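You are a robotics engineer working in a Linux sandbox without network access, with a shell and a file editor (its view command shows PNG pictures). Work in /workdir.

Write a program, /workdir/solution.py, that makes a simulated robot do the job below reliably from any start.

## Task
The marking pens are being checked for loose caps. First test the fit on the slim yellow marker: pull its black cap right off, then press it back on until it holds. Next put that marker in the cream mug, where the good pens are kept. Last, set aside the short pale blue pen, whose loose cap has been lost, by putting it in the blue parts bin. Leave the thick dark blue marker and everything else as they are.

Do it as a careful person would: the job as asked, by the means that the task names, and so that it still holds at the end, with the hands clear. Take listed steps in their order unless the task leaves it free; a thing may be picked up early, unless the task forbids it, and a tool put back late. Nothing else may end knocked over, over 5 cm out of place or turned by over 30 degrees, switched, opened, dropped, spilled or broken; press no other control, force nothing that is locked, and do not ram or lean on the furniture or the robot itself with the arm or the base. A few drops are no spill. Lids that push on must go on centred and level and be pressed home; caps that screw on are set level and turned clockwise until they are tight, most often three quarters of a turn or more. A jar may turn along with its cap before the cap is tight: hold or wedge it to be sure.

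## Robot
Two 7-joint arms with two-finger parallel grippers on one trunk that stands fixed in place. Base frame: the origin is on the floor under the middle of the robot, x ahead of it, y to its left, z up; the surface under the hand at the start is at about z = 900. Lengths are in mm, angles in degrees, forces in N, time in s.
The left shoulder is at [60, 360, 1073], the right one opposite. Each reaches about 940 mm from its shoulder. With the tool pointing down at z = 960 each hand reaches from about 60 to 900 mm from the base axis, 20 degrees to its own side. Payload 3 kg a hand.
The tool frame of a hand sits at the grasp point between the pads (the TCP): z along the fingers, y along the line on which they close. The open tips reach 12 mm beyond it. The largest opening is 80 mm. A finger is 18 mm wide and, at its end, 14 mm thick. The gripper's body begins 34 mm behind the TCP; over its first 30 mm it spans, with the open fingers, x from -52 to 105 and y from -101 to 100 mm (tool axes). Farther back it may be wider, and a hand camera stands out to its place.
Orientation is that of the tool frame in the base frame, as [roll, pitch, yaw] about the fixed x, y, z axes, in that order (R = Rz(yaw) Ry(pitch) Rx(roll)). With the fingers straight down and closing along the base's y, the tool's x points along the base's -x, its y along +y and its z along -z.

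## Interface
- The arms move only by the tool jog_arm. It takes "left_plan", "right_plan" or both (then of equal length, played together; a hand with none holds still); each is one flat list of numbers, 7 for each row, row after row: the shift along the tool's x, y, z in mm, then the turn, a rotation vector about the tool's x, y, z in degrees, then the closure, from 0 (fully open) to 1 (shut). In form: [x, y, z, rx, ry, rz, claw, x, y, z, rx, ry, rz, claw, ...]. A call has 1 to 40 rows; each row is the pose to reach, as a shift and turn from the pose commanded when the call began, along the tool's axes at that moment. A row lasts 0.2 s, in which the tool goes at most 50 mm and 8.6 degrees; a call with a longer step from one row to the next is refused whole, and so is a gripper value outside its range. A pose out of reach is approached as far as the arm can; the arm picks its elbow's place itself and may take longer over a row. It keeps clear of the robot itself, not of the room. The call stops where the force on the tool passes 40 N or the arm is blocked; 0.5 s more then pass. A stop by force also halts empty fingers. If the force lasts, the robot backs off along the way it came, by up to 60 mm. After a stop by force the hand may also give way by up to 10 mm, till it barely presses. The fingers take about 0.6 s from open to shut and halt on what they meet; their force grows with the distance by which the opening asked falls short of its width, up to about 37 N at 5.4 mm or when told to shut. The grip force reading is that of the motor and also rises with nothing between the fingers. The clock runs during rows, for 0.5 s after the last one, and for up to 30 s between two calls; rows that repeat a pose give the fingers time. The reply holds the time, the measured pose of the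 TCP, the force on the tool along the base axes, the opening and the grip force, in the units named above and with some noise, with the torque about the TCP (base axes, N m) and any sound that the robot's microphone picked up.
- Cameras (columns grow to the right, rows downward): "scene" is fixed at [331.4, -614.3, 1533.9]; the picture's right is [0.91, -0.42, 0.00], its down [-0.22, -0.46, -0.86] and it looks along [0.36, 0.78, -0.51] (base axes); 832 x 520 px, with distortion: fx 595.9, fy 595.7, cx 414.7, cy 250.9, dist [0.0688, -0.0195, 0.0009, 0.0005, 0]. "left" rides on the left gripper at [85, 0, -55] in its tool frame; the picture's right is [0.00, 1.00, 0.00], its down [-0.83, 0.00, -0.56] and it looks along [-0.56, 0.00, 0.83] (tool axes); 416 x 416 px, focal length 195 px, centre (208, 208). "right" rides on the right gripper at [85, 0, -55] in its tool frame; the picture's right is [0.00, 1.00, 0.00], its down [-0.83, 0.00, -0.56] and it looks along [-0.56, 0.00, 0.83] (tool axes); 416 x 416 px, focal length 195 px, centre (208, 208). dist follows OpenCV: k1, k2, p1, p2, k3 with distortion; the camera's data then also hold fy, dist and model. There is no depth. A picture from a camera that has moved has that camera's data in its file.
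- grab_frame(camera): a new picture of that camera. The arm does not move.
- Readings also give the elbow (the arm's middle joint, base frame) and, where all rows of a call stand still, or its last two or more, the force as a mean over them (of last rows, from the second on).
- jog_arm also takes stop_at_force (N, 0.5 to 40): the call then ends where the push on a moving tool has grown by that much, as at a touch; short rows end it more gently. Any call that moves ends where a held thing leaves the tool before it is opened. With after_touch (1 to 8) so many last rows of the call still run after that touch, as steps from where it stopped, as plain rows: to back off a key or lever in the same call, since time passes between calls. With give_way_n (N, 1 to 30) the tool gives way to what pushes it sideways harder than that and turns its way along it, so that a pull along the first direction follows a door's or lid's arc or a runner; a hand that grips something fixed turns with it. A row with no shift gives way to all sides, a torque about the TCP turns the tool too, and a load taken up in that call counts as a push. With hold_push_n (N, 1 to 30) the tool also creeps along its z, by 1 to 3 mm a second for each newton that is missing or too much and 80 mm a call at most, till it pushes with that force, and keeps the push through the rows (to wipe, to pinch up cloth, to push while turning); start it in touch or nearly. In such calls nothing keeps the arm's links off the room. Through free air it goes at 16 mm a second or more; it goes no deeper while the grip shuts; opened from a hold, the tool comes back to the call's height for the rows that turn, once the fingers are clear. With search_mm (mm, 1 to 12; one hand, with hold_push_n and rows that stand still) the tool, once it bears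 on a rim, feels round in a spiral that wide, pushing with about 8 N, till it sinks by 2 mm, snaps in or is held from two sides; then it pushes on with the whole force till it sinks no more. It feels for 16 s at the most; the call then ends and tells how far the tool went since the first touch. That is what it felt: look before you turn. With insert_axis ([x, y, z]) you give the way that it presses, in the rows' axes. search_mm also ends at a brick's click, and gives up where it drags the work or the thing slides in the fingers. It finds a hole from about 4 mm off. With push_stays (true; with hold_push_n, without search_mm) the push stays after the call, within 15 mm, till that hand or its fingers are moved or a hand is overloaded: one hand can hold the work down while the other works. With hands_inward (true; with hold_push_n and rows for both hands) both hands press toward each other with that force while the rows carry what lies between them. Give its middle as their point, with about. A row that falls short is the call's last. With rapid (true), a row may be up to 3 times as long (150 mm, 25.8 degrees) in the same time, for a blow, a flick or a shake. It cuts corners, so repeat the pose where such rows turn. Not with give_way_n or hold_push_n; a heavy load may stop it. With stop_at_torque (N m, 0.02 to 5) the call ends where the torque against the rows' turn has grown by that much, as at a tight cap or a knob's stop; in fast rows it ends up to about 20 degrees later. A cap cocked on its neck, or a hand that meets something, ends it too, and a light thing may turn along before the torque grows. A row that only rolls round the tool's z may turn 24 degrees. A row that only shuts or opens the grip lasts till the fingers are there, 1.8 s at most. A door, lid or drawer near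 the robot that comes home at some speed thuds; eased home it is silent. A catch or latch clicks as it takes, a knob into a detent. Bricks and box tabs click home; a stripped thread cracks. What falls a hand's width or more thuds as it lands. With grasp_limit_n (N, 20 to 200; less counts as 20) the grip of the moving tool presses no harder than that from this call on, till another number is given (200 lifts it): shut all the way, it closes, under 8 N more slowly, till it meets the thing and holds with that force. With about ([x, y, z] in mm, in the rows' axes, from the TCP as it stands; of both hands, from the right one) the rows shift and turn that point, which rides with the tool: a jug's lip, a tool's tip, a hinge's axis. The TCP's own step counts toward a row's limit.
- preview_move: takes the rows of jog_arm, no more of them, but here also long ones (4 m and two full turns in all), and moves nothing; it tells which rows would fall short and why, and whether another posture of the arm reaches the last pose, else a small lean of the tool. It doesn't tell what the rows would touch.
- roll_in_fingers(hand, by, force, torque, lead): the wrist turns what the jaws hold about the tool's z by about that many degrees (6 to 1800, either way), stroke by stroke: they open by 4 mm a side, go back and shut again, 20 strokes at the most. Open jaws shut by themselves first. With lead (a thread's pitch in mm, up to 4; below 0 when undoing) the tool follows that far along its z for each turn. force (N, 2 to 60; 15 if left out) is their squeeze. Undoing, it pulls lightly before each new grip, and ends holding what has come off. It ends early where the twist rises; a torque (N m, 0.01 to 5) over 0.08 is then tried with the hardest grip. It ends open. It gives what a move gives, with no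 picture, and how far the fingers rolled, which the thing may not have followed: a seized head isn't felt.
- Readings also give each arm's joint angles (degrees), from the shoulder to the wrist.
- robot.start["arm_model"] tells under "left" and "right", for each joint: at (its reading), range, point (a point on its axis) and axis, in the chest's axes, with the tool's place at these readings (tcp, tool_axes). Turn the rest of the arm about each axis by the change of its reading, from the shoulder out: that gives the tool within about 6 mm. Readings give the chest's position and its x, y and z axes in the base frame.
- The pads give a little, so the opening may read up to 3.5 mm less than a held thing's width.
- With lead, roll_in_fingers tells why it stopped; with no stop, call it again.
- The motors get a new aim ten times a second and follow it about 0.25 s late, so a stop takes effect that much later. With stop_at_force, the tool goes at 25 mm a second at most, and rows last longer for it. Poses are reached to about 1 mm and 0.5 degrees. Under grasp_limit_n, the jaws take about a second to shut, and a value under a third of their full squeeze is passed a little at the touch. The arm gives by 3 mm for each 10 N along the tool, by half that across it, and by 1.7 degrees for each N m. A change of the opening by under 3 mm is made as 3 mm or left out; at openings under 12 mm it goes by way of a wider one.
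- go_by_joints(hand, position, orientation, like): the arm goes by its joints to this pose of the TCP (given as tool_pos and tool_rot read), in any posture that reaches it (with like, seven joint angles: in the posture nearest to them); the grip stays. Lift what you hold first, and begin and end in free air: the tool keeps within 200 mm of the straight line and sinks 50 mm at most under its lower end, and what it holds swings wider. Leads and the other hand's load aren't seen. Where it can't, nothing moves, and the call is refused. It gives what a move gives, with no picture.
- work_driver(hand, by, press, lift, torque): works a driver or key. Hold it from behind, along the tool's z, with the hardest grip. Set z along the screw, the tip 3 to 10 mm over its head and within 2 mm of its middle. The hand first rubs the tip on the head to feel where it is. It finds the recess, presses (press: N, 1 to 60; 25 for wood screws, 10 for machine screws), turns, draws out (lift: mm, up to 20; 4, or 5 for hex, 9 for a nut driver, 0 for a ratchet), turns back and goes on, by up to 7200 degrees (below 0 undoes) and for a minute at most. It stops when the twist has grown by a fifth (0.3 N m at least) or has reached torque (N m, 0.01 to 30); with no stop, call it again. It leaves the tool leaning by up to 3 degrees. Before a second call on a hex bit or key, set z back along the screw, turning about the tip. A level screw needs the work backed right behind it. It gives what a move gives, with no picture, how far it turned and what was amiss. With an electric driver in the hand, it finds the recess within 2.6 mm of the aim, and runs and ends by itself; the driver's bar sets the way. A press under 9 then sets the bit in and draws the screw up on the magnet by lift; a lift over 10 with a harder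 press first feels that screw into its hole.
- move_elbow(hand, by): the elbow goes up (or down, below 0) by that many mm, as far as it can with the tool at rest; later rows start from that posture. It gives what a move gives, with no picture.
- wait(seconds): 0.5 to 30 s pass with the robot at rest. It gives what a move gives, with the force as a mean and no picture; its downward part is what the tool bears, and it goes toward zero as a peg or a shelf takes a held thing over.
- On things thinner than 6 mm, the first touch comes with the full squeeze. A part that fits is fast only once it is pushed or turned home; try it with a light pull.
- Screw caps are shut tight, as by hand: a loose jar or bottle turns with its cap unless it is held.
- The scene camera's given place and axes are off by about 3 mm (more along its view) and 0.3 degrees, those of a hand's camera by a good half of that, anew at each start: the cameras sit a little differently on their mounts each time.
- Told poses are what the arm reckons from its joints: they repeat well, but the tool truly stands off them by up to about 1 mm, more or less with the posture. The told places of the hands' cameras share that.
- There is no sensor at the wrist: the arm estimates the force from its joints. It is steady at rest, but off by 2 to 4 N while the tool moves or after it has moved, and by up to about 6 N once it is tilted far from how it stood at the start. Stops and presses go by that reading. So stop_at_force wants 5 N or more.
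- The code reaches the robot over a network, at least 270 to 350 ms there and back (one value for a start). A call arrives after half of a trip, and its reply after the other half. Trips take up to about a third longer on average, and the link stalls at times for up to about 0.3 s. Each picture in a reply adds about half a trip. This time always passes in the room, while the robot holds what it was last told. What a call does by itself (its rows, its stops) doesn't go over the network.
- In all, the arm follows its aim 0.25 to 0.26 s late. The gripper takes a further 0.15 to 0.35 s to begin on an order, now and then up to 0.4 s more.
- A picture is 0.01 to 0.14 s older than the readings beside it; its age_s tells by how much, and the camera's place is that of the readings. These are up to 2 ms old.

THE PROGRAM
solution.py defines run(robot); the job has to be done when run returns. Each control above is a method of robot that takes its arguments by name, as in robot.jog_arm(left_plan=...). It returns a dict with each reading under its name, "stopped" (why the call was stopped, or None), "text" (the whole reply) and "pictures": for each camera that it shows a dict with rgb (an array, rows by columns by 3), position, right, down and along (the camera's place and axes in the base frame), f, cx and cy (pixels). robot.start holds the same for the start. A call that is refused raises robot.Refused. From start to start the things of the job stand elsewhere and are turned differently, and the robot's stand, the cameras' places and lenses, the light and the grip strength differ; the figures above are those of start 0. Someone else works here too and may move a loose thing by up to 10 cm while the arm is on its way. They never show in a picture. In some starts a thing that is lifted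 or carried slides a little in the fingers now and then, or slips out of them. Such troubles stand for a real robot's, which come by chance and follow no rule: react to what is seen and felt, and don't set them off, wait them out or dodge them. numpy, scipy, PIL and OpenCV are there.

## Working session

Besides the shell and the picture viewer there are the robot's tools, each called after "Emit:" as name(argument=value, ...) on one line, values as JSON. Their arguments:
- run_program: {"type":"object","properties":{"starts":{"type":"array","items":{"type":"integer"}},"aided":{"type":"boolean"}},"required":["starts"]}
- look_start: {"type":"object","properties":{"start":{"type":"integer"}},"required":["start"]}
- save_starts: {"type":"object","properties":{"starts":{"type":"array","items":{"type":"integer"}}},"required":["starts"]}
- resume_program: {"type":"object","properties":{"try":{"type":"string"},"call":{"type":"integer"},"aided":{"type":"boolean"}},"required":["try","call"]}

Start 0 reads:
time_s: 0.0
left_tool_pos: [509.3, 283.8, 1287.9]
left_tool_rot: [-180.0, 0.1, -180.0]
left_contact_force: [0.0, 0.0, 0.0]
left_ft_torque: [0.0, 0.0, 0.0]
left_grip_width: 79.9
left_finger_force: 0.1
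left_joint angles: [4.4, -17.1, 4.3, 105.1, 1.3, 91.9, 8.5]
left_elbow: [45.1, 354.8, 1398.9]
right_tool_pos: [442.0, -198.6, 1330.5]
right_tool_rot: [179.9, -0.1, 179.9]
right_contact_force: [0.0, 0.0, 0.0]
right_ft_torque: [0.0, 0.0, 0.0]
right_grip_width: 79.9
right_finger_force: 0.0
right_joint angles: [11.5, -21.9, 8.3, 102.7, 3.2, 99.0, 19.8]
right_elbow: [16.0, -357.1, 1396.9]
chest position: [0.1, -0.0, 1072.8]
chest axes: [[1.0, -0.0002, 0.0], [0.0002, 1.0, 0.0], [0.0, 0.0, 1.0]]
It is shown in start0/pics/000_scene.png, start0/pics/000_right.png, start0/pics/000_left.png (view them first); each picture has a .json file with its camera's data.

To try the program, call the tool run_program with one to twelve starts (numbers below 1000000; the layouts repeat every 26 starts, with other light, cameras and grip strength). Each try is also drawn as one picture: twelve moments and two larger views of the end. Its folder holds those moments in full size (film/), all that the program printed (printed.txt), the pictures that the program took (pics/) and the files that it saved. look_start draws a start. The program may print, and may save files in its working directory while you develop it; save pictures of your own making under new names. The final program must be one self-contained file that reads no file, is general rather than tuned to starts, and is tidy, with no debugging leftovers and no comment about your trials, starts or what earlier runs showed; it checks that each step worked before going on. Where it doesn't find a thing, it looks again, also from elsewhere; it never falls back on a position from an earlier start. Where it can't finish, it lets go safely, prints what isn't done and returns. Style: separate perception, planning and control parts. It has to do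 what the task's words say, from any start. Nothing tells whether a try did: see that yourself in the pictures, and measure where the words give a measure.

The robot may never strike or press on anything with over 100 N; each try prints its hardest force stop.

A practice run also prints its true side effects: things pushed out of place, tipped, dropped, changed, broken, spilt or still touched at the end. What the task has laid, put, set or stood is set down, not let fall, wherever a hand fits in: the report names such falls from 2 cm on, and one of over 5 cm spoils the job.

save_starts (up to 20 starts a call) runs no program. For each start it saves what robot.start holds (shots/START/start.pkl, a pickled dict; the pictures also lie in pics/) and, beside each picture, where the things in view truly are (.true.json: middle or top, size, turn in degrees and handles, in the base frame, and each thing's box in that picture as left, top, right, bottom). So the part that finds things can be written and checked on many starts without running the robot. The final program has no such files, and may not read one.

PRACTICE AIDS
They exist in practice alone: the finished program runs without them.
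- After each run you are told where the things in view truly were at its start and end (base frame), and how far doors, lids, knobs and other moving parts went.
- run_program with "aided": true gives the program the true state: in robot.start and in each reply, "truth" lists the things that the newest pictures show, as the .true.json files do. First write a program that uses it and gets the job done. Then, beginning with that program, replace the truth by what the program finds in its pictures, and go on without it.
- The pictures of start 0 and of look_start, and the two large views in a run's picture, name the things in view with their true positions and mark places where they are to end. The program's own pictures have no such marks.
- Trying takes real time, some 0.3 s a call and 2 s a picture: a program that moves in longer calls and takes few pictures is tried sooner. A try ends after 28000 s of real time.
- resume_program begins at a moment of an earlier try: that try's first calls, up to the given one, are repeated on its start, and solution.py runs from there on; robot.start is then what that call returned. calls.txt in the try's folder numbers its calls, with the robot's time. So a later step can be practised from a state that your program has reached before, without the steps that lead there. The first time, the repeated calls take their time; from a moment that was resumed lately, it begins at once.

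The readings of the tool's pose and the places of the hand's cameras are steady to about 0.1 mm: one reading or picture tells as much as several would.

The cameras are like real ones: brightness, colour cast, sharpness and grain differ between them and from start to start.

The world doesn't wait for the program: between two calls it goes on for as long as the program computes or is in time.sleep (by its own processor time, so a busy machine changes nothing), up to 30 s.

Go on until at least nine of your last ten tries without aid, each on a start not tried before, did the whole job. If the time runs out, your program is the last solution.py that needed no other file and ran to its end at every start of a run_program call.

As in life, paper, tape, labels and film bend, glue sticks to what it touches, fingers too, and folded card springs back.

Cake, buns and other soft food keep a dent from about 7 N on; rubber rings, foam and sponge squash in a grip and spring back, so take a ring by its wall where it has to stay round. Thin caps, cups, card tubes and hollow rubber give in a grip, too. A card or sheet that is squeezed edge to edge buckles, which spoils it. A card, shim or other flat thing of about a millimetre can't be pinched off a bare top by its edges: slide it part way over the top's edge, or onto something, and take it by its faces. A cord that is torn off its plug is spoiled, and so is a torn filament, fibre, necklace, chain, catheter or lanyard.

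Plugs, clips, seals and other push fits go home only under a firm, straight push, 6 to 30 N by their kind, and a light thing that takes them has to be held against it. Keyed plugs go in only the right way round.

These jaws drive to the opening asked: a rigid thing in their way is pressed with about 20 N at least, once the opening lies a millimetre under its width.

```bash
cd /workdir; ls -laR . | head -50; cat start0/pics/*.json; nproc; python3 -c "import cv2,scipy,numpy;print(cv2.__version__,scipy.__version__,numpy.__version__)"
```

```text
.:
total 16
drwxr-xr-x  4 agent agent 4096 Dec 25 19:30 .
drwxr-xr-x 22 root  root  4096 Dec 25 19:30 ..
drwxr-xr-x  2 agent agent 4096 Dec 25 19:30 pics
drwxr-xr-x  3 agent agent 4096 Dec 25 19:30 start0

./pics:
total 8
drwxr-xr-x 2 agent agent 4096 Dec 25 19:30 .
drwxr-xr-x 4 agent agent 4096 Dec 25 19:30 ..

./start0:
total 12
drwxr-xr-x 3 agent agent 4096 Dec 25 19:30 .
drwxr-xr-x 4 agent agent 4096 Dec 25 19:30 ..
drwxr-xr-x 2 agent agent 4096 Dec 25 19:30 pics

./start0/pics:
total 1112
drwxr-xr-x 2 agent agent   4096 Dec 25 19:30 .
drwxr-xr-x 3 agent agent   4096 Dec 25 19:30 ..
-rw-r--r-- 1 agent agent    192 Jan  1  1970 000_left.json
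-rw-r--r-- 1 agent agent 256760 Jan  1  1970 000_left.png
-rw-r--r-- 1 agent agent    194 Jan  1  1970 000_right.json
-rw-r--r-- 1 agent agent 248452 Jan  1  1970 000_right.png
-rw-r--r-- 1 agent agent    272 Jan  1  1970 000_scene.json
-rw-r--r-- 1 agent agent 608754 Jan  1  1970 000_scene.png
{"position": [423.2, 283.9, 1342.7], "right": [-0.001, 1.0, 0.0004], "down": [0.8269, 0.0006, 0.5625], "along": [0.5625, 0.0008, -0.8269], "f": 195.3, "cx": 208.0, "cy": 208.0, "age_s": 0.047}{"position": [357.5, -199.6, 1385.7], "right": [0.0004, 1.0, 0.0017], "down": [0.8291, -0.0012, 0.5591], "along": [0.5591, 0.0012, -0.8291], "f": 195.3, "cx": 208.0, "cy": 208.0, "age_s": 0.044}{"position": [331.4, -614.3, 1533.9], "right": [0.9063, -0.4227, 0.0], "down": [-0.2164, -0.464, -0.859], "along": [0.3631, 0.7785, -0.512], "f": 595.9, "cx": 414.7, "cy": 250.9, "fy": 595.7, "dist": [0.0688, -0.0195, 0.0009, 0.0005, 0], "model": "radial", "age_s": 0.033}2
4.12.0 1.16.1 2.3.5
```

View /workdir/start0/pics/000_scene.png

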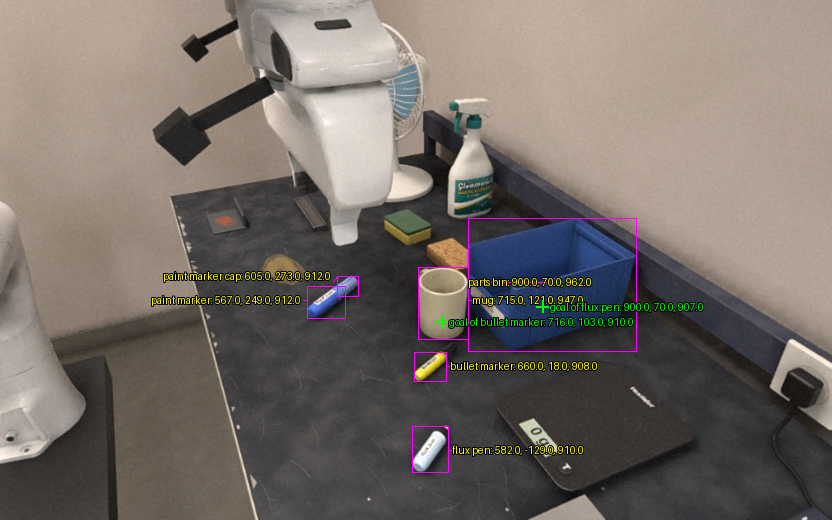

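View /workdir/start0/pics/000_right.png

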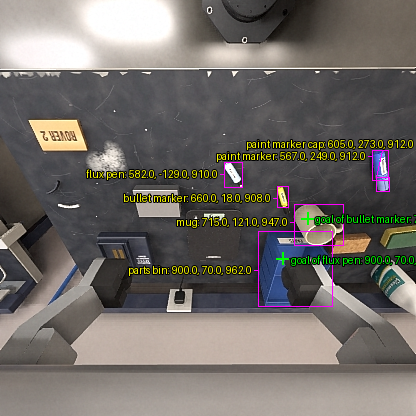

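View /workdir/start0/pics/000_left.png

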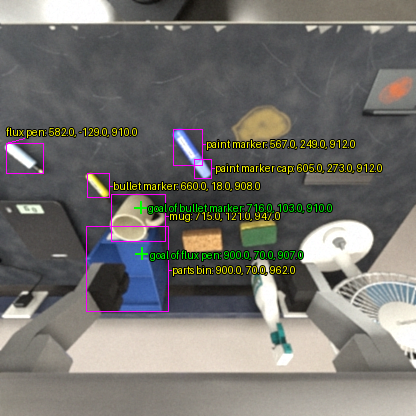

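Emit:
save_starts(starts=[0,1,2,3,4,5,6,7,8,9,10,11,12,13,14,15])

```text
shots/0: start.pkl, pics/000_scene.true.json, pics/000_right.true.json, pics/000_left.true.json
shots/1: start.pkl, pics/000_scene.true.json, pics/000_right.true.json, pics/000_left.true.json
shots/2: start.pkl, pics/000_scene.true.json, pics/000_right.true.json, pics/000_left.true.json
shots/3: start.pkl, pics/000_scene.true.json, pics/000_right.true.json, pics/000_left.true.json
shots/4: start.pkl, pics/000_scene.true.json, pics/000_right.true.json, pics/000_left.true.json
shots/5: start.pkl, pics/000_scene.true.json, pics/000_right.true.json, pics/000_left.true.json
shots/6: start.pkl, pics/000_scene.true.json, pics/000_right.true.json, pics/000_left.true.json
shots/7: start.pkl, pics/000_scene.true.json, pics/000_right.true.json, pics/000_left.true.json
shots/8: start.pkl, pics/000_scene.true.json, pics/000_right.true.json, pics/000_left.true.json
shots/9: start.pkl, pics/000_scene.true.json, pics/000_right.true.json, pics/000_left.true.json
shots/10: start.pkl, pics/000_scene.true.json, pics/000_right.true.json, pics/000_left.true.json
shots/11: start.pkl, pics/000_scene.true.json, pics/000_right.true.json, pics/000_left.true.json
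shots/12: start.pkl, pics/000_scene.true.json, pics/000_right.true.json, pics/000_left.true.json
shots/13: start.pkl, pics/000_scene.true.json, pics/000_right.true.json, pics/000_left.true.json
shots/14: start.pkl, pics/000_scene.true.json, pics/000_right.true.json, pics/000_left.true.json
shots/15: start.pkl, pics/000_scene.true.json, pics/000_right.true.json, pics/000_left.true.json
```

```bash
cd /workdir; ls shots/0 shots/0/pics; cat shots/0/pics/000_scene.true.json; echo; python3 -c "
import pickle
d=pickle.load(open('shots/0/start.pkl','rb'))
for k,v in d.items():
    if k=='pictures':
        for c,p in v.items(): print(c,{a:(b if a!='rgb' else b.shape) for a,b in p.items()})
    else: print(k,':',v)
"
```

```text
shots/0:
pics
start.pkl

shots/0/pics:
000_left.json
000_left.png
000_left.true.json
000_right.json
000_right.png
000_right.true.json
000_scene.json
000_scene.png
000_scene.true.json
{"time_s": 0.0, "things": [{"name": "bullet marker", "centre": [660.0, 18.0, 908.0], "size": [17.0, 19.0, 87.0], "yaw": -90.0, "tilt": 90, "foot_top_z": [900.0, 917.0], "box": [414, 352, 446, 381]}, {"name": "mug", "centre": [715.0, 121.0, 947.0], "size": [116.0, 78.0, 95.0], "yaw": 93.0, "tilt": 0, "foot_top_z": [900.0, 995.0], "handles": [[713.0, 174.0, 955.0]], "box": [418, 267, 468, 339]}, {"name": "flux pen", "centre": [582.0, -129.0, 910.0], "size": [21.0, 24.0, 77.0], "yaw": -67.0, "tilt": 90, "foot_top_z": [900.0, 921.0], "box": [412, 426, 448, 472]}, {"name": "parts bin", "centre": [900.0, 70.0, 962.0], "size": [150.0, 235.0, 125.0], "yaw": -90.0, "tilt": 0, "foot_top_z": [900.0, 1025.0], "handles": [[786.0, 70.0, 965.0]], "box": [468, 218, 636, 351]}, {"name": "paint marker", "centre": [567.0, 249.0, 912.0], "size": [24.0, 28.0, 110.0], "yaw": -91.0, "tilt": 90,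 "foot_top_z": [900.0, 924.0], "box": [307, 286, 345, 318]}, {"name": "paint marker cap", "centre": [605.0, 273.0, 912.0], "size": [24.0, 24.0, 41.0], "yaw": -136.0, "tilt": 90, "foot_top_z": [900.0, 924.0], "box": [337, 276, 358, 296]}]}
stopped : None
text : time_s: 0.0
left_tool_pos: [509.3, 283.8, 1287.9]
left_tool_rot: [-180.0, 0.1, -180.0]
left_contact_force: [0.0, 0.0, 0.0]
left_ft_torque: [0.0, 0.0, 0.0]
left_grip_width: 79.9
left_finger_force: 0.1
left_joint angles: [4.4, -17.1, 4.3, 105.1, 1.3, 91.9, 8.5]
left_elbow: [45.1, 354.8, 1398.9]
right_tool_pos: [442.0, -198.6, 1330.5]
right_tool_rot: [179.9, -0.1, 179.9]
right_contact_force: [0.0, 0.0, 0.0]
right_ft_torque: [0.0, 0.0, 0.0]
right_grip_width: 79.9
right_finger_force: 0.0
right_joint angles: [11.5, -21.9, 8.3, 102.7, 3.2, 99.0, 19.8]
right_elbow: [16.0, -357.1, 1396.9]
chest position: [0.1, -0.0, 1072.8]
chest axes: [[1.0, -0.0002, 0.0], [0.0002, 1.0, 0.0], [0.0, 0.0, 1.0]]
time_s : 0.0
left_tool_pos : [509.3, 283.8, 1287.9]
left_tool_rot : [-180.0, 0.1, -180.0]
left_contact_force : [0.0, 0.0, 0.0]
left_ft_torque : [0.0, 0.0, 0.0]
left_grip_width : 79.9
left_finger_force : 0.1
left_joint angles : [4.4, -17.1, 4.3, 105.1, 1.3, 91.9, 8.5]
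left_elbow : [45.1, 354.8, 1398.9]
right_tool_pos : [442.0, -198.6, 1330.5]
right_tool_rot : [179.9, -0.1, 179.9]
right_contact_force : [0.0, 0.0, 0.0]
right_ft_torque : [0.0, 0.0, 0.0]
right_grip_width : 79.9
right_finger_force : 0.0
right_joint angles : [11.5, -21.9, 8.3, 102.7, 3.2, 99.0, 19.8]
right_elbow : [16.0, -357.1, 1396.9]
chest position : [0.1, -0.0, 1072.8]
chest axes : [[1.0, -0.0002, 0.0], [0.0002, 1.0, 0.0], [0.0, 0.0, 1.0]]
scene {'position': array([ 331.4, -614.3, 1533.9]), 'right': array([ 0.9063, -0.4227,  0.    ]), 'down': array([-0.2164, -0.464 , -0.859 ]), 'along': array([ 0.3631,  0.7785, -0.512 ]), 'f': 595.9, 'cx': 414.7, 'cy': 250.9, 'fy': 595.7, 'dist': array([ 0.0688, -0.0195,  0.0009,  0.0005,  0.    ]), 'model': 'radial', 'age_s': 0.033, 'rgb': (520, 832, 3)}
right {'position': array([ 357.5, -199.6, 1385.7]), 'right': array([4.0e-04, 1.0e+00, 1.7e-03]), 'down': array([ 0.8291, -0.0012,  0.5591]), 'along': array([ 0.5591,  0.0012, -0.8291]), 'f': 195.3, 'cx': 208.0, 'cy': 208.0, 'age_s': 0.044, 'rgb': (416, 416, 3)}
left {'position': array([ 423.2,  283.9, 1342.7]), 'right': array([-1.e-03,  1.e+00,  4.e-04]), 'down': array([8.269e-01, 6.000e-04, 5.625e-01]), 'along': array([ 5.625e-01,  8.000e-04, -8.269e-01]), 'f': 195.3, 'cx': 208.0, 'cy': 208.0, 'age_s': 0.047, 'rgb': (416, 416, 3)}
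arm_model : {'left': {'at': [4.37, -17.09, 4.27, 105.1, 1.25, 91.89, 8.47], 'range': [[-164.0, 164.0], [-99.0, 99.0], [-164.0, 164.0], [6.0, 174.0], [-164.0, 164.0], [-33.0, 179.0], [-209.0, 119.0]], 'point': [[60.0, 360.0, 0.0], [60.0, 360.0, 0.0], [-32.6, 367.1, 302.0], [45.3, 355.0, 326.2], [421.8, 296.9, 421.7], [421.8, 296.9, 421.7], [509.0, 283.9, 314.8]], 'axis': [[0.0, 0.0, -1.0], [0.0762, 0.9971, 0.0], [0.2931, -0.0224, -0.9558], [0.1469, 0.9889, 0.0219], [-0.9885, 0.1476, -0.0341], [0.1477, 0.989, 0.0], [-0.0012, 0.0001, 1.0]], 'slides': [False, False, False, False, False, False, False], 'tcp': [509.1, 283.9, 214.8], 'tool_axes': [[-1.0, 0.0004, -0.0012], [0.0004, 1.0, -0.0001], [0.0012, -0.0001, -1.0]]}, 'right': {'at': [11.52, -21.89, 8.34, 102.75, 3.25, 99.04, 19.84], 'range': [[-164.0, 164.0], [-99.0, 99.0], [-164.0, 164.0], [6.0, 174.0], [-164.0, 164.0], [-33.0, 179.0], [-209.0, 119.0]], 'point': [[60.0, -360.0, 0.0], [60.0, -360.0, 0.0], [-55.5, -383.5, 293.2], [16.4, -356.7, 323.6], [359.9, -228.6, 464.6], [359.9, -228.6, 464.6], [442.4, -198.7, 357.4]], 'axis': [[0.0, 0.0, 1.0], [-0.1996, 0.9799, 0.0], [-0.3654, -0.0744, 0.9279], [-0.3293, 0.9427, -0.0541], [0.9298, 0.3337, 0.1552], [-0.3381, 0.9411, 0.0019], [-0.0025, 0.0011, -1.0]], 'slides': [False, False, False, False, False, False, False], 'tcp': [442.2, -198.6, 257.4], 'tool_axes': [[-1.0, 0.0014, 0.0025], [0.0014, 1.0, 0.0011], [-0.0025, 0.0011, -1.0]]}}
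```

```bash
cd /workdir; mkdir -p dev; python3 -c "
import cv2,numpy as np
for g in range(4):
    ims=[cv2.imread(f'shots/{i}/pics/000_scene.png') for i in range(4*g,4*g+4)]
    cv2.imwrite(f'dev/m{g}.png',np.vstack([np.hstack(ims[:2]),np.hstack(ims[2:])]))
"
```

```text
(no output)
```

View /workdir/dev/m0.png

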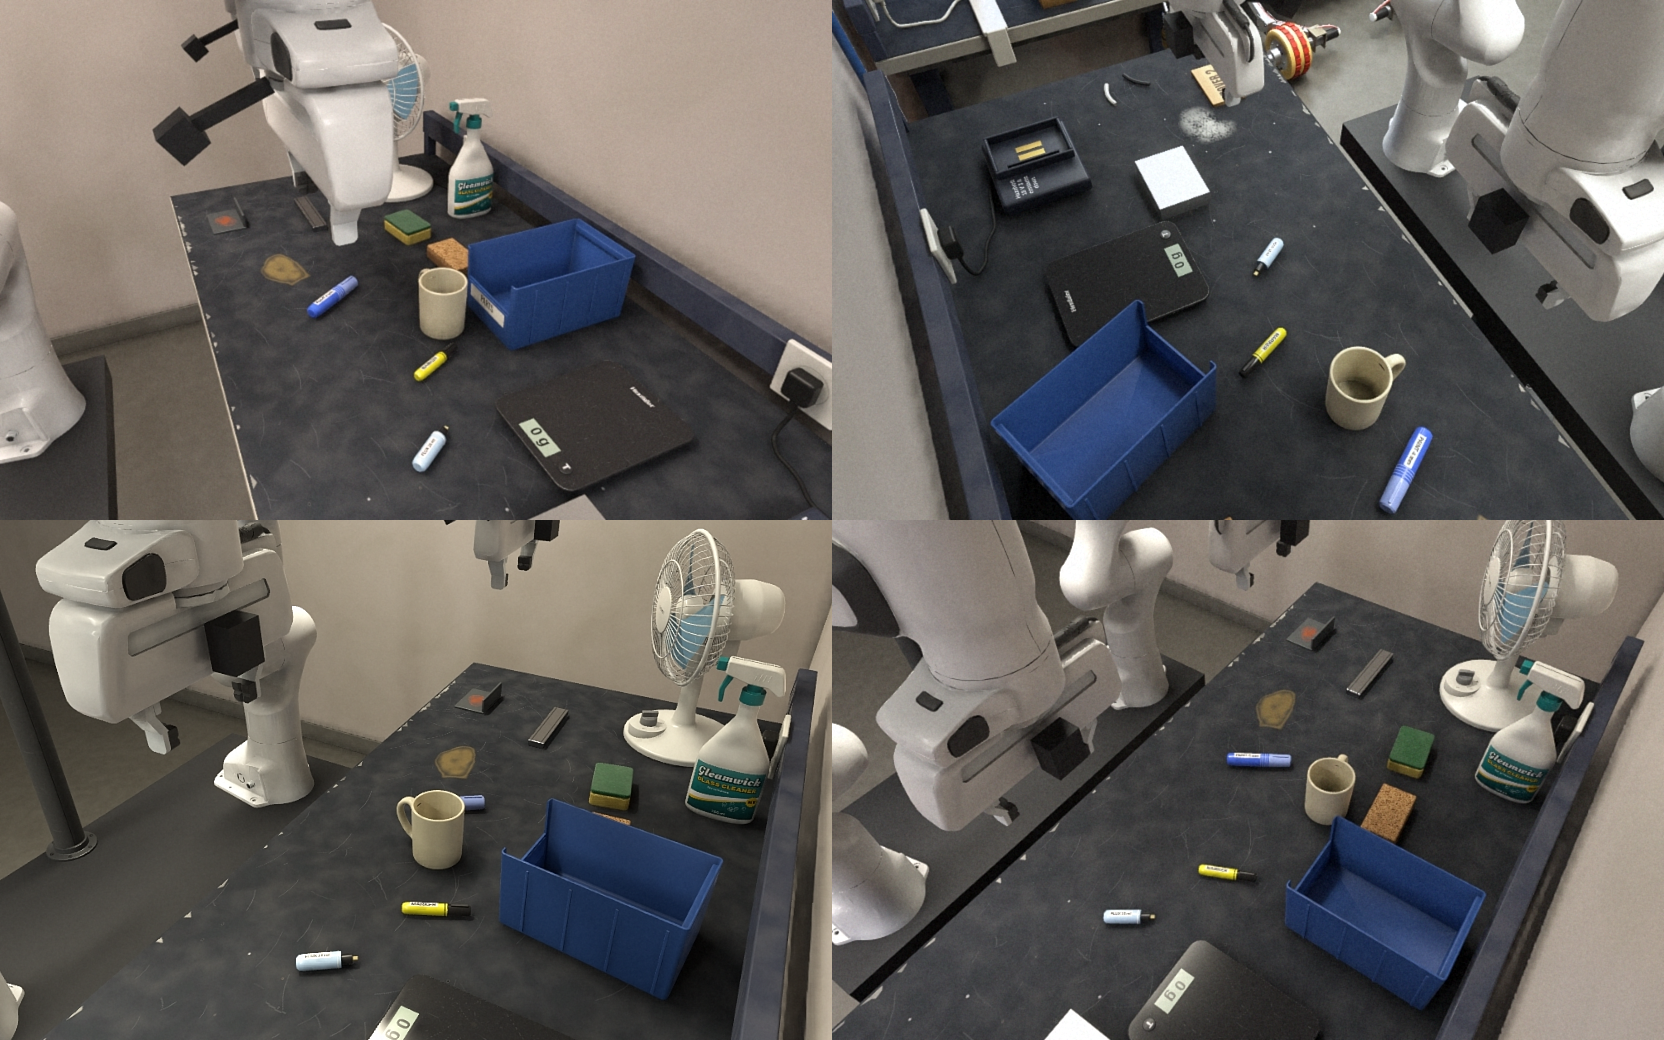

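View /workdir/dev/m1.png

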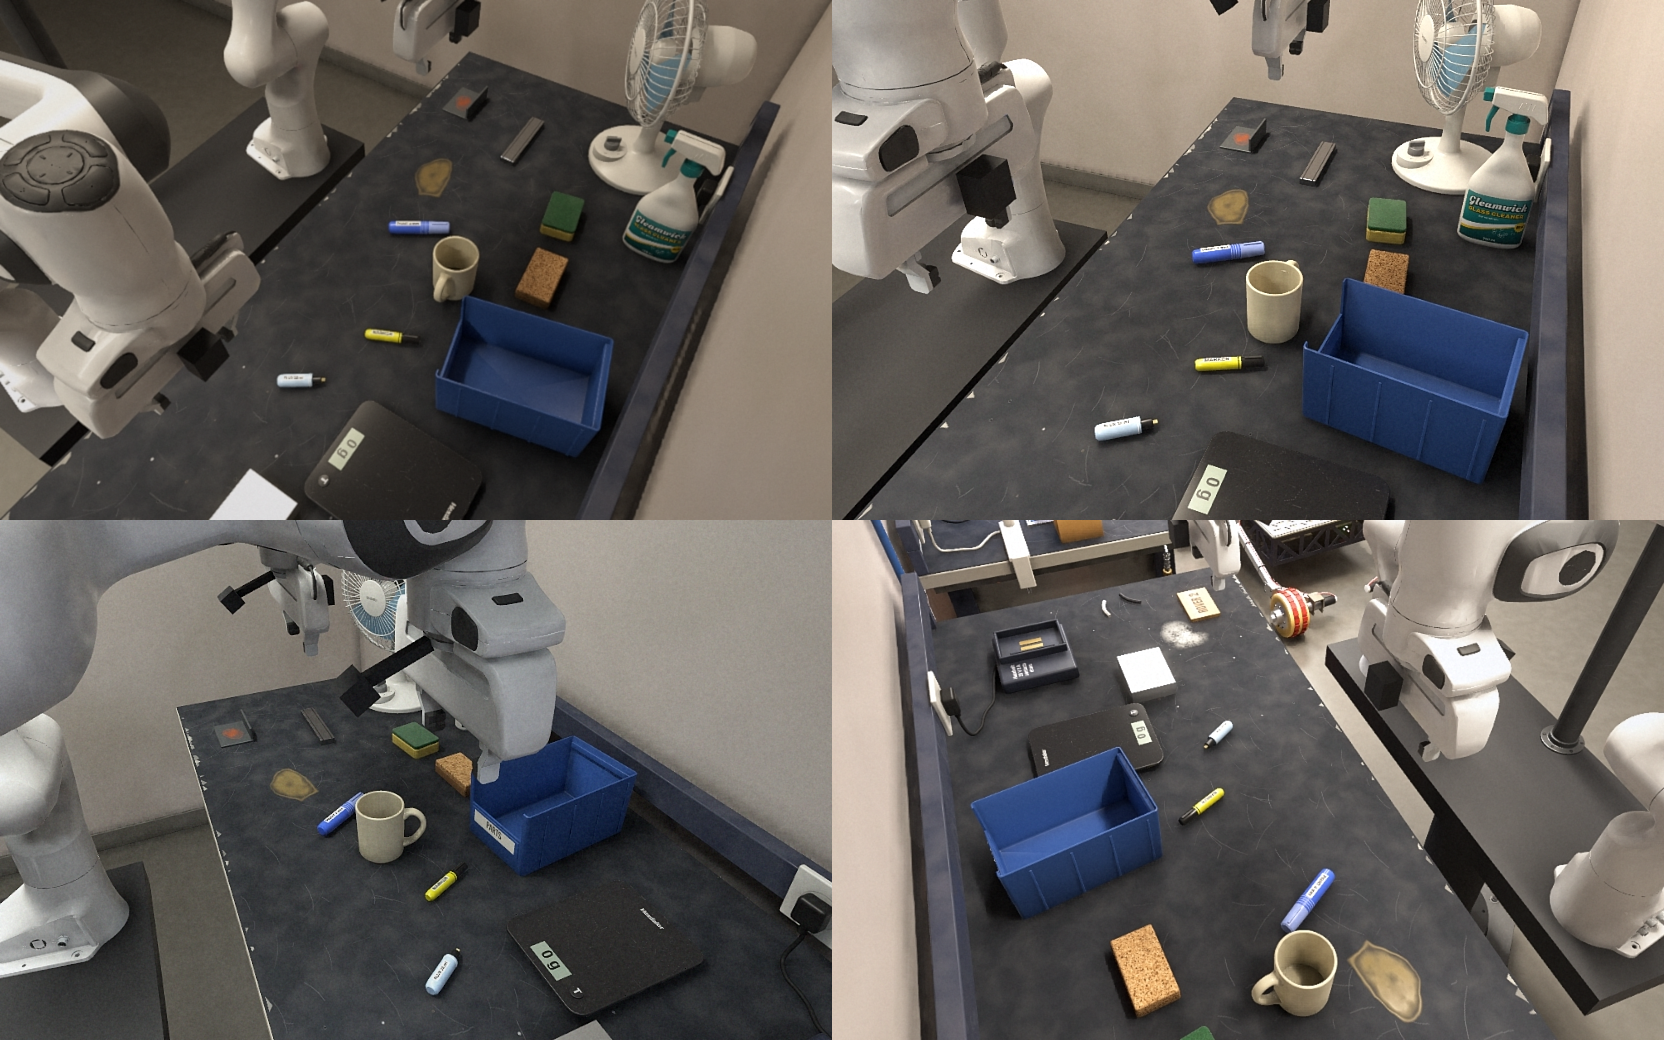

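```bash
cd /workdir; cat > dev/tr.py <<'E'
import json,sys,pickle,glob
for i in map(int,sys.argv[1:]):
    th={}
    vis={}
    for c in ['scene','left','right']:
        for t in json.load(open(f'shots/{i}/pics/000_{c}.true.json'))['things']:
            th[t['name']]=t; vis.setdefault(t['name'],'' ); vis[t['name']]+=c[0]
    d=pickle.load(open(f'shots/{i}/start.pkl','rb'))
    print(i,d['left_tool_pos'],d['right_tool_pos'],d['pictures']['scene']['position'],d['chest position'])
    for n in sorted(th):
        t=th[n]; print('   ',n,t['centre'],t['size'],t['yaw'],t['foot_top_z'],t.get('handles',''),vis[n])
E
python3 dev/tr.py 0 1 2 3 4 5 6 7 8 9 10 11 12 13 14 15 | sed 's/\.0//g'
```

```text
0 [509.3, 283.8, 1287.9] [442, -198.6, 1330.5] [ 331.4 -614.3 1533.9] [0.1, -0, 1072.8]
    bullet marker [660, 18, 908] [17, 19, 87] -90 [900, 917]  slr
    flux pen [582, -129, 910] [21, 24, 77] -67 [900, 921]  slr
    mug [715, 121, 947] [116, 78, 95] 93 [900, 995] [[713, 174, 955]] slr
    paint marker [567, 249, 912] [24, 28, 110] -91 [900, 924]  slr
    paint marker cap [605, 273, 912] [24, 24, 41] -136 [900, 924]  slr
    parts bin [900, 70, 962] [150, 235, 125] -90 [900, 1025] [[786, 70, 965]] slr
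1 [478, 223.8, 1326.3] [586.9, -180.1, 1264.6] [ 845.3  450.  1815.3] [-0, 0.1, 1072.8]
    aluminium block [610, -340, 915] [120, 90, 30] -90 [900, 930]  slr
    bullet marker [610, 18, 908] [17, 19, 87] -90 [900, 917]  slr
    bullet marker cap [642, 33, 908] [17, 17, 32] -134 [900, 917]  slr
    flux pen [532, -129, 910] [21, 24, 77] -67 [900, 921]  slr
    kitchen scale [750, -180, 909] [170, 220, 18] -90 [900, 918]  slrTraceback (most recent call last):
  File "/workdir/dev/tr.py", line 11, in <module>
    t=th[n]; print('   ',n,t['centre'],t['size'],t['yaw'],t['foot_top_z'],t.get('handles',''),vis[n])
                                       ~^^^^^^^^
KeyError: 'size'
```

```bash
cd /workdir; cat > dev/tr.py <<'E'
import json,sys,pickle,glob
for i in map(int,sys.argv[1:]):
    th={}
    vis={}
    for c in ['scene','left','right']:
        for t in json.load(open(f'shots/{i}/pics/000_{c}.true.json'))['things']:
            th[t['name']]=t; vis.setdefault(t['name'],'' ); vis[t['name']]+=c[0]
    d=pickle.load(open(f'shots/{i}/start.pkl','rb'))
    print(i,d['left_tool_pos'],d['right_tool_pos'],d['pictures']['scene']['position'])
    for n in ['bullet marker','bullet marker cap','flux pen','mug','parts bin','paint marker']:
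        if n in th:
            t=th[n]; print('   ',n,t['centre'],t['size'] if i==0 else '',t['yaw'],t.get('handles',''),vis[n])
    if i==1:
        for n in th: print(th[n])
E
python3 dev/tr.py 0 1 2 3 4 5 6 7 8 9 10 11 12 13 14 15 | sed 's/\.0//g'
```

```text
0 [509.3, 283.8, 1287.9] [442, -198.6, 1330.5] [ 331.4 -614.3 1533.9]
    bullet marker [660, 18, 908] [17, 19, 87] -90  slr
    flux pen [582, -129, 910] [21, 24, 77] -67  slr
    mug [715, 121, 947] [116, 78, 95] 93 [[713, 174, 955]] slr
    parts bin [900, 70, 962] [150, 235, 125] -90 [[786, 70, 965]] slr
    paint marker [567, 249, 912] [24, 28, 110] -91  slr
1 [478, 223.8, 1326.3] [586.9, -180.1, 1264.6] [ 845.3  450.  1815.3]
    bullet marker [610, 18, 908]  -90  slr
    bullet marker cap [642, 33, 908]  -134  slr
    flux pen [532, -129, 910]  -67  slr
    mug [517, 141, 947]  -175 [[464, 137, 955]] slr
    parts bin [839, 43, 962]  -68 [[733, 0, 965]] slr
    paint marker [517, 249, 912]  -91  slr
{'name': 'bullet marker', 'centre': [610, 18, 908], 'size': [17, 19, 87], 'yaw': -90, 'tilt': 90, 'foot_top_z': [900, 917], 'box': [298, 116, 311, 149]}
{'name': 'mug', 'centre': [517, 141, 947], 'size': [116, 78, 95], 'yaw': -175, 'tilt': 0, 'foot_top_z': [900, 995], 'handles': [[464, 137, 955]], 'box': [361, 47, 416, 130]}
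{'name': 'flux pen', 'centre': [532, -129, 910], 'size': [21, 24, 77], 'yaw': -67, 'tilt': 90, 'foot_top_z': [900, 921], 'box': [222, 71, 248, 115]}
{'name': 'parts bin', 'centre': [839, 43, 962], 'size': [150, 235, 125], 'yaw': -68, 'tilt': 0, 'foot_top_z': [900, 1025], 'handles': [[733, 0, 965]], 'box': [254, 181, 346, 294]}
{'name': 'kitchen scale tare button', 'centre': [664, -235, 919], 'handles': [[664, -235, 921]], 'moves': 'slides', 'axis': [0, 0, -1], 'now': -0, 'shut_open': [0, 2], 'box': [179, 162, 187, 170]}
{'name': 'aluminium block', 'centre': [610, -340, 915], 'size': [120, 90, 30], 'yaw': -90, 'tilt': 0, 'foot_top_z': [900, 930], 'box': [89, 114, 163, 164]}
{'name': 'kitchen scale', 'centre': [750, -180, 909], 'size': [170, 220, 18], 'yaw': -90, 'tilt': 0, 'foot_top_z': [900, 918], 'box': [169, 154, 248, 234]}
{'name': 'paint marker', 'centre': [517, 249, 912], 'size': [24, 28, 110], 'yaw': -91, 'tilt': 90, 'foot_top_z': [900, 924]}
{'name': 'bullet marker cap', 'centre': [642, 33, 908], 'size': [17, 17, 32], 'yaw': -134, 'tilt': 90, 'foot_top_z': [900, 917], 'box': [302, 147, 313, 162]}
{'name': 'paint marker cap', 'centre': [555, 273, 912], 'size': [24, 24, 41], 'yaw': -136, 'tilt': 90, 'foot_top_z': [900, 924]}
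2 [597.5, 268.8, 1315.7] [541.1, -257.3, 1331.5] [ 918.1 -605.3 1578.6]
    bullet marker [610, 18, 908]  -90  slr
    flux pen [532, -129, 910]  -67  slr
    mug [539, 137, 947]  172 [[486, 145, 955]] slr
    parts bin [817, 103, 962]  -97 [[703, 116, 965]] slr
    paint marker [517, 249, 912]  -91  slr
3 [537.8, 178.2, 1343.6] [567.7, -242.6, 1343.5] [ 925.  -438.1 1783.7]
    bullet marker [610, -32, 908]  -90  slr
    flux pen [532, -179, 910]  -67  slr
    mug [677, 200, 947]  98 [[669, 253, 955]] slr
    parts bin [850, 20, 962]  -90 [[736, 20, 965]] slr
    paint marker [517, 199, 912]  -91  slr
4 [529.2, 243.4, 1293.4] [568.4, -317, 1247.9] [ 912.  -424.  1798.9]
    bullet marker [610, -32, 908]  -90  slr
    flux pen [532, -179, 910]  -67  slr
    mug [646, 110, 947]  -85 [[650, 57, 955]] slr
    parts bin [837, -3, 962]  -77 [[725, -29, 965]] slr
    paint marker [517, 199, 912]  -91  slr
5 [597.3, 342.4, 1245.5] [483.3, -200.7, 1270.2] [ 872.  -569.9 1623.4]
    bullet marker [610, 68, 908]  -90  slr
    bullet marker cap [642, 83, 908]  -134  slr
    flux pen [532, -79, 910]  -67  slr
    mug [646, 186, 947]  82 [[654, 239, 955]] slr
    parts bin [852, 80, 962]  -97 [[738, 93, 965]] slr
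    paint marker [517, 299, 912]  -91  slr
6 [485.9, 274, 1246.3] [499.4, -193.8, 1308] [ 274.9 -587.3 1570.5]
    bullet marker [610, 18, 908]  -90  slr
    bullet marker cap [642, 33, 908]  -134  slr
    flux pen [532, -129, 910]  -67  slr
    mug [568, 135, 947]  -26 [[616, 112, 955]] slr
    parts bin [834, 67, 962]  -84 [[720, 54, 965]] slr
    paint marker [517, 249, 912]  -91  slr
7 [484.9, 267.7, 1272.1] [570.7, -171.9, 1237.6] [ 846.   698.8 1786.2]
    bullet marker [660, 18, 908]  -90  slr
    bullet marker cap [692, 33, 908]  -134  slr
    flux pen [582, -129, 910]  -67  slr
    mug [654, 372, 947]  5 [[707, 377, 955]] slr
    parts bin [875, 36, 962]  99 [[988, 53, 965]] slr
    paint marker [567, 249, 912]  -91  slr
8 [488.5, 314, 1264.2] [458.9, -157.5, 1257.3] [ 693.3 -599.7 1707.6]
    bullet marker [660, -32, 908]  -90  slr
    bullet marker cap [692, -17, 908]  -134  slr
    flux pen [582, -179, 910]  -67  slr
    mug [585, 372, 947]  153 [[537, 396, 955]] slr
    parts bin [892, 54, 962]  91 [[1006, 56, 965]] slr
    paint marker [567, 199, 912]  -91  slr
9 [467.3, 130.5, 1331.8] [566.5, -259, 1273.2] [ 796.7  529.1 1713.4]
    bullet marker [660, -32, 908]  -90  slr
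    flux pen [582, -179, 910]  -67  slr
    mug [617, 81, 947]  -15 [[669, 67, 955]] slr
    parts bin [885, 10, 962]  -111 [[778, 50, 965]] slr
    paint marker [567, 199, 912]  -91  slr
10 [487.4, 226.7, 1277.8] [468, -128.3, 1246.2] [ 750.7  728.5 1640.5]
    bullet marker [660, 68, 908]  -90  slr
    bullet marker cap [692, 83, 908]  -134  slr
    flux pen [582, -79, 910]  -67  slr
    mug [560, 174, 947]  -19 [[610, 156, 955]] slr
    parts bin [900, 120, 962]  -90 [[786, 120, 965]] slr
    paint marker [567, 299, 912]  -91  slr
11 [619.7, 322.8, 1301.2] [522.7, -221.7, 1310.3] [ 456.8  845.8 1566.2]
    bullet marker [610, -32, 908]  -90  slr
    flux pen [532, -179, 910]  -67  slr
    mug [605, 339, 947]  129 [[571, 381, 955]] slr
    parts bin [832, 18, 962]  -180 [[832, 132, 965]] slr
    paint marker [517, 199, 912]  -91  slr
12 [523.6, 324.8, 1242.4] [562.3, -158.6, 1252] [ 718.6  662.3 1870.3]
    bullet marker [660, 18, 908]  -90  slr
    bullet marker cap [692, 33, 908]  -134  slr
    flux pen [582, -129, 910]  -67  slr
    mug [666, 389, 947]  4 [[719, 393, 955]] slr
    parts bin [887, 47, 962]  -74 [[777, 15, 965]] slr
    paint marker [567, 249, 912]  -91  slr
13 [546.2, 273, 1287.1] [517.7, -219.6, 1324.1] [ 767.5 -659.6 1602.1]
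    bullet marker [660, 18, 908]  -90  slr
    flux pen [582, -129, 910]  -67  slr
    mug [716, 273, 947]  -168 [[663, 262, 955]] slr
    parts bin [932, 61, 962]  -169 [[910, 173, 965]] slr
    paint marker [567, 249, 912]  -91  slr
14 [455.6, 166.9, 1313.2] [554.6, -257, 1298.6] [ 974.8 -613.6 1718.4]
    bullet marker [660, 18, 908]  -90  slr
    flux pen [582, -129, 910]  -67  slr
    mug [510, 92, 947]  -66 [[533, 43, 955]] slr
    parts bin [900, 70, 962]  -90 [[786, 70, 965]] slr
    paint marker [567, 249, 912]  -91  slr
15 [488.3, 339.3, 1297.2] [615.7, -222, 1260] [ 912.7  599.6 1862.2]
    bullet marker [710, 18, 908]  -90  slr
    flux pen [632, -129, 910]  -67  slr
    mug [694, 387, 947]  116 [[670, 435, 955]] slr
    parts bin [937, 70, 962]  75 [[1048, 40, 965]] slr
    paint marker [617, 249, 912]  -91  slr
```

Emit:
save_starts(starts=[16,17,18,19,20,21,22,23,24,25])

```text
shots/16: start.pkl, pics/000_scene.true.json, pics/000_right.true.json, pics/000_left.true.json
shots/17: start.pkl, pics/000_scene.true.json, pics/000_right.true.json, pics/000_left.true.json
shots/18: start.pkl, pics/000_scene.true.json, pics/000_right.true.json, pics/000_left.true.json
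shots/19: start.pkl, pics/000_scene.true.json, pics/000_right.true.json, pics/000_left.true.json
shots/20: start.pkl, pics/000_scene.true.json, pics/000_right.true.json, pics/000_left.true.json
shots/21: start.pkl, pics/000_scene.true.json, pics/000_right.true.json, pics/000_left.true.json
shots/22: start.pkl, pics/000_scene.true.json, pics/000_right.true.json, pics/000_left.true.json
shots/23: start.pkl, pics/000_scene.true.json, pics/000_right.true.json, pics/000_left.true.json
shots/24: start.pkl, pics/000_scene.true.json, pics/000_right.true.json, pics/000_left.true.json
shots/25: start.pkl, pics/000_scene.true.json, pics/000_right.true.json, pics/000_left.true.json
```

```bash
cd /workdir; python3 dev/tr.py 16 17 18 19 20 21 22 23 24 25 | sed 's/\.0//g' | grep -v "paint"; python3 -c "
import cv2,numpy as np,json
out=[]
for i in [1,5,6,7,8,10,12,2]:
    im=cv2.imread(f'shots/{i}/pics/000_scene.png')
    t=[t for t in json.load(open(f'shots/{i}/pics/000_scene.true.json'))['things'] if t['name']=='bullet marker'][0]
    b=t['box'];cx=(b[0]+b[2])//2;cy=(b[1]+b[3])//2
    out.append(cv2.resize(im[cy-40:cy+40,cx-50:cx+50],None,fx=4,fy=4,interpolation=cv2.INTER_CUBIC))
cv2.imwrite('dev/z.png',np.vstack([np.hstack(out[:4]),np.hstack(out[4:])]))
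"
```

```text
16 [516.9, 239.6, 1280.8] [532.4, -111.5, 1254.9] [ 962.1  547.8 1743.4]
    bullet marker [660, 68, 908]  -90  slr
    bullet marker cap [692, 83, 908]  -134  slr
    flux pen [582, -79, 910]  -67  slr
    mug [628, 203, 947]  -1 [[682, 202, 955]] slr
    parts bin [869, 143, 962]  -75 [[758, 114, 965]] slr
17 [586.4, 246.9, 1236.5] [554, -209.4, 1294.2] [ 722.4 -615.  1679.4]
    bullet marker [610, -32, 908]  -90  slr
    bullet marker cap [642, -17, 908]  -134  slr
    flux pen [532, -179, 910]  -67  slr
    mug [482, 322, 947]  -159 [[432, 303, 955]] slr
    parts bin [818, 19, 962]  -120 [[719, 76, 965]] slr
18 [553.2, 380.8, 1316.4] [462.6, -144.6, 1326.4] [ 713.  -586.  1635.1]
    bullet marker [610, 68, 908]  -90  slr
    flux pen [532, -79, 910]  -67  slr
    mug [663, 283, 947]  -121 [[635, 237, 955]] slr
    parts bin [850, 120, 962]  -90 [[736, 120, 965]] slr
19 [494.4, 250.6, 1259.9] [520.1, -238.7, 1309] [ 849.6  676.1 1593.5]
    bullet marker [660, -32, 908]  -90  slr
    flux pen [582, -179, 910]  -67  slr
    mug [566, 82, 947]  -152 [[519, 57, 955]] slr
    parts bin [867, 46, 962]  -106 [[757, 77, 965]] slr
20 [502.8, 212.3, 1286.9] [506.9, -191.5, 1315.8] [ 833.6  523.2 1777.9]
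    bullet marker [660, 68, 908]  -90  slr
    bullet marker cap [692, 83, 908]  -134  slr
    flux pen [582, -79, 910]  -67  slr
    mug [720, 200, 947]  -1 [[773, 198, 955]] slr
    parts bin [956, 99, 962]  177 [[962, 213, 965]] slr
21 [575.8, 345.9, 1291.1] [543.9, -164.1, 1269.3] [ 913.2  671.6 1813.1]
    bullet marker [710, 68, 908]  -90  slr
    flux pen [632, -79, 910]  -67  slr
    mug [694, 440, 947]  -116 [[671, 392, 955]] slr
    parts bin [902, 100, 962]  2 [[905, -15, 965]] slr
22 [486.9, 356.9, 1335.9] [520.2, -107.7, 1285.5] [ 877.3  824.1 1751.3]
    bullet marker [610, 68, 908]  -90  slr
    bullet marker cap [642, 83, 908]  -134  slr
    flux pen [532, -79, 910]  -67  slr
    mug [591, 448, 947]  -148 [[546, 420, 955]] slr
    parts bin [850, 120, 962]  -90 [[736, 120, 965]] slr
23 [606.3, 275.1, 1270.1] [607.9, -261.5, 1304.9] [ 894.  -845.3 1914.5]
    bullet marker [660, 18, 908]  -90  slr
    bullet marker cap [692, 33, 908]  -134  slr
    flux pen [582, -129, 910]  -67  slr
    mug [704, 162, 947]  90 [[704, 215, 955]] slr
    parts bin [900, 70, 962]  -90 [[786, 70, 965]] slr
24 [541, 377.6, 1294.2] [567.1, -219.8, 1302.3] [ 789.   631.4 1817.7]
    bullet marker [660, 18, 908]  -90  slr
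    flux pen [582, -129, 910]  -67  slr
    mug [626, 379, 947]  141 [[584, 412, 955]] slr
    parts bin [887, 69, 962]  0 [[887, -46, 965]] slr
25 [491.6, 294.4, 1263.3] [471.7, -221.5, 1294.9] [ 762.7 -504.2 1770.4]
    bullet marker [610, 18, 908]  -90  slr
    flux pen [532, -129, 910]  -67  slr
    mug [682, 241, 947]  98 [[674, 294, 955]] slr
    parts bin [845, 57, 962]  -76 [[734, 29, 965]] slr
```

View /workdir/dev/z.png

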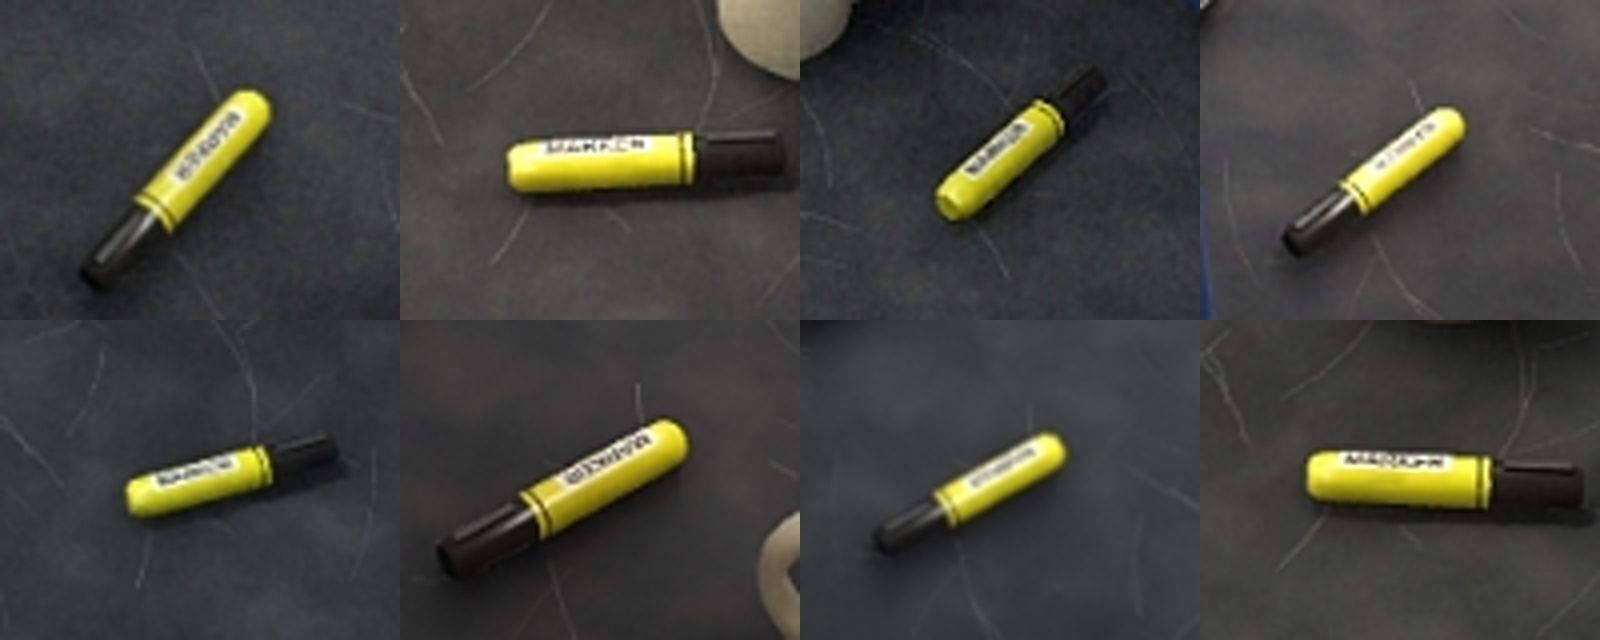

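```bash
cd /workdir; cat > dev/util.py <<'E'
import pickle,numpy as np,cv2,json
from scipy.spatial.transform import Rotation as Ro
def load(i): return pickle.load(open(f'/workdir/shots/{i}/start.pkl','rb'))
def truth(i):
    th={}
    for c in ['scene','left','right']:
        for t in json.load(open(f'/workdir/shots/{i}/pics/000_{c}.true.json'))['things']: th[t['name']]=t
    return th
def proj(p,P):
    P=np.atleast_2d(P)-np.array(p['position'])
    x=P@np.array(p['right']);y=P@np.array(p['down']);z=P@np.array(p['along'])
    x=x/z;y=y/z
    if 'dist' in p:
        k1,k2,p1,p2,k3=p['dist'];r=x*x+y*y;s=1+k1*r+k2*r*r+k3*r**3
        x,y=x*s+2*p1*x*y+p2*(r+2*x*x),y*s+p1*(r+2*y*y)+2*p2*x*y
    return np.c_[p['f']*x+p['cx'],p.get('fy',p['f'])*y+p['cy']]
def R(r): return Ro.from_euler('xyz',r,degrees=True).as_matrix()
E
cat > dev/hand.py <<'E'
import sys;sys.path.insert(0,'dev')
from util import *
out=[]
for i,h in [(0,'right'),(6,'right')]:
    d=load(i);p=d['pictures']['scene'];S=3
    im=cv2.resize(p['rgb'][:,:,::-1],None,fx=S,fy=S,interpolation=cv2.INTER_CUBIC)
    T=np.array(d[h+'_tool_pos']);Rr=R(d[h+'_tool_rot'])
    f=lambda x,z:tuple(int(v) for v in (proj(p,T+Rr@np.array([x,0,z]))[0]+.5)*S)
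    for x in range(-60,121,20):
        cv2.line(im,f(x,0),f(x,-160),(0,255,0) if x else (0,0,255),1);cv2.putText(im,str(x),f(x,8),0,.4,(0,255,255))
    for z in range(0,-161,-20):
        cv2.line(im,f(-60,z),f(120,z),(0,255,0),1);cv2.putText(im,str(z),f(135,z),0,.4,(0,255,255))
    c=f(30,-70);y0=max(0,c[1]-400);out.append(im[y0:y0+800,c[0]-420:c[0]+420])
cv2.imwrite('dev/z.png',np.hstack(out))
E
python3 dev/hand.py
```

```text
(no output)
```

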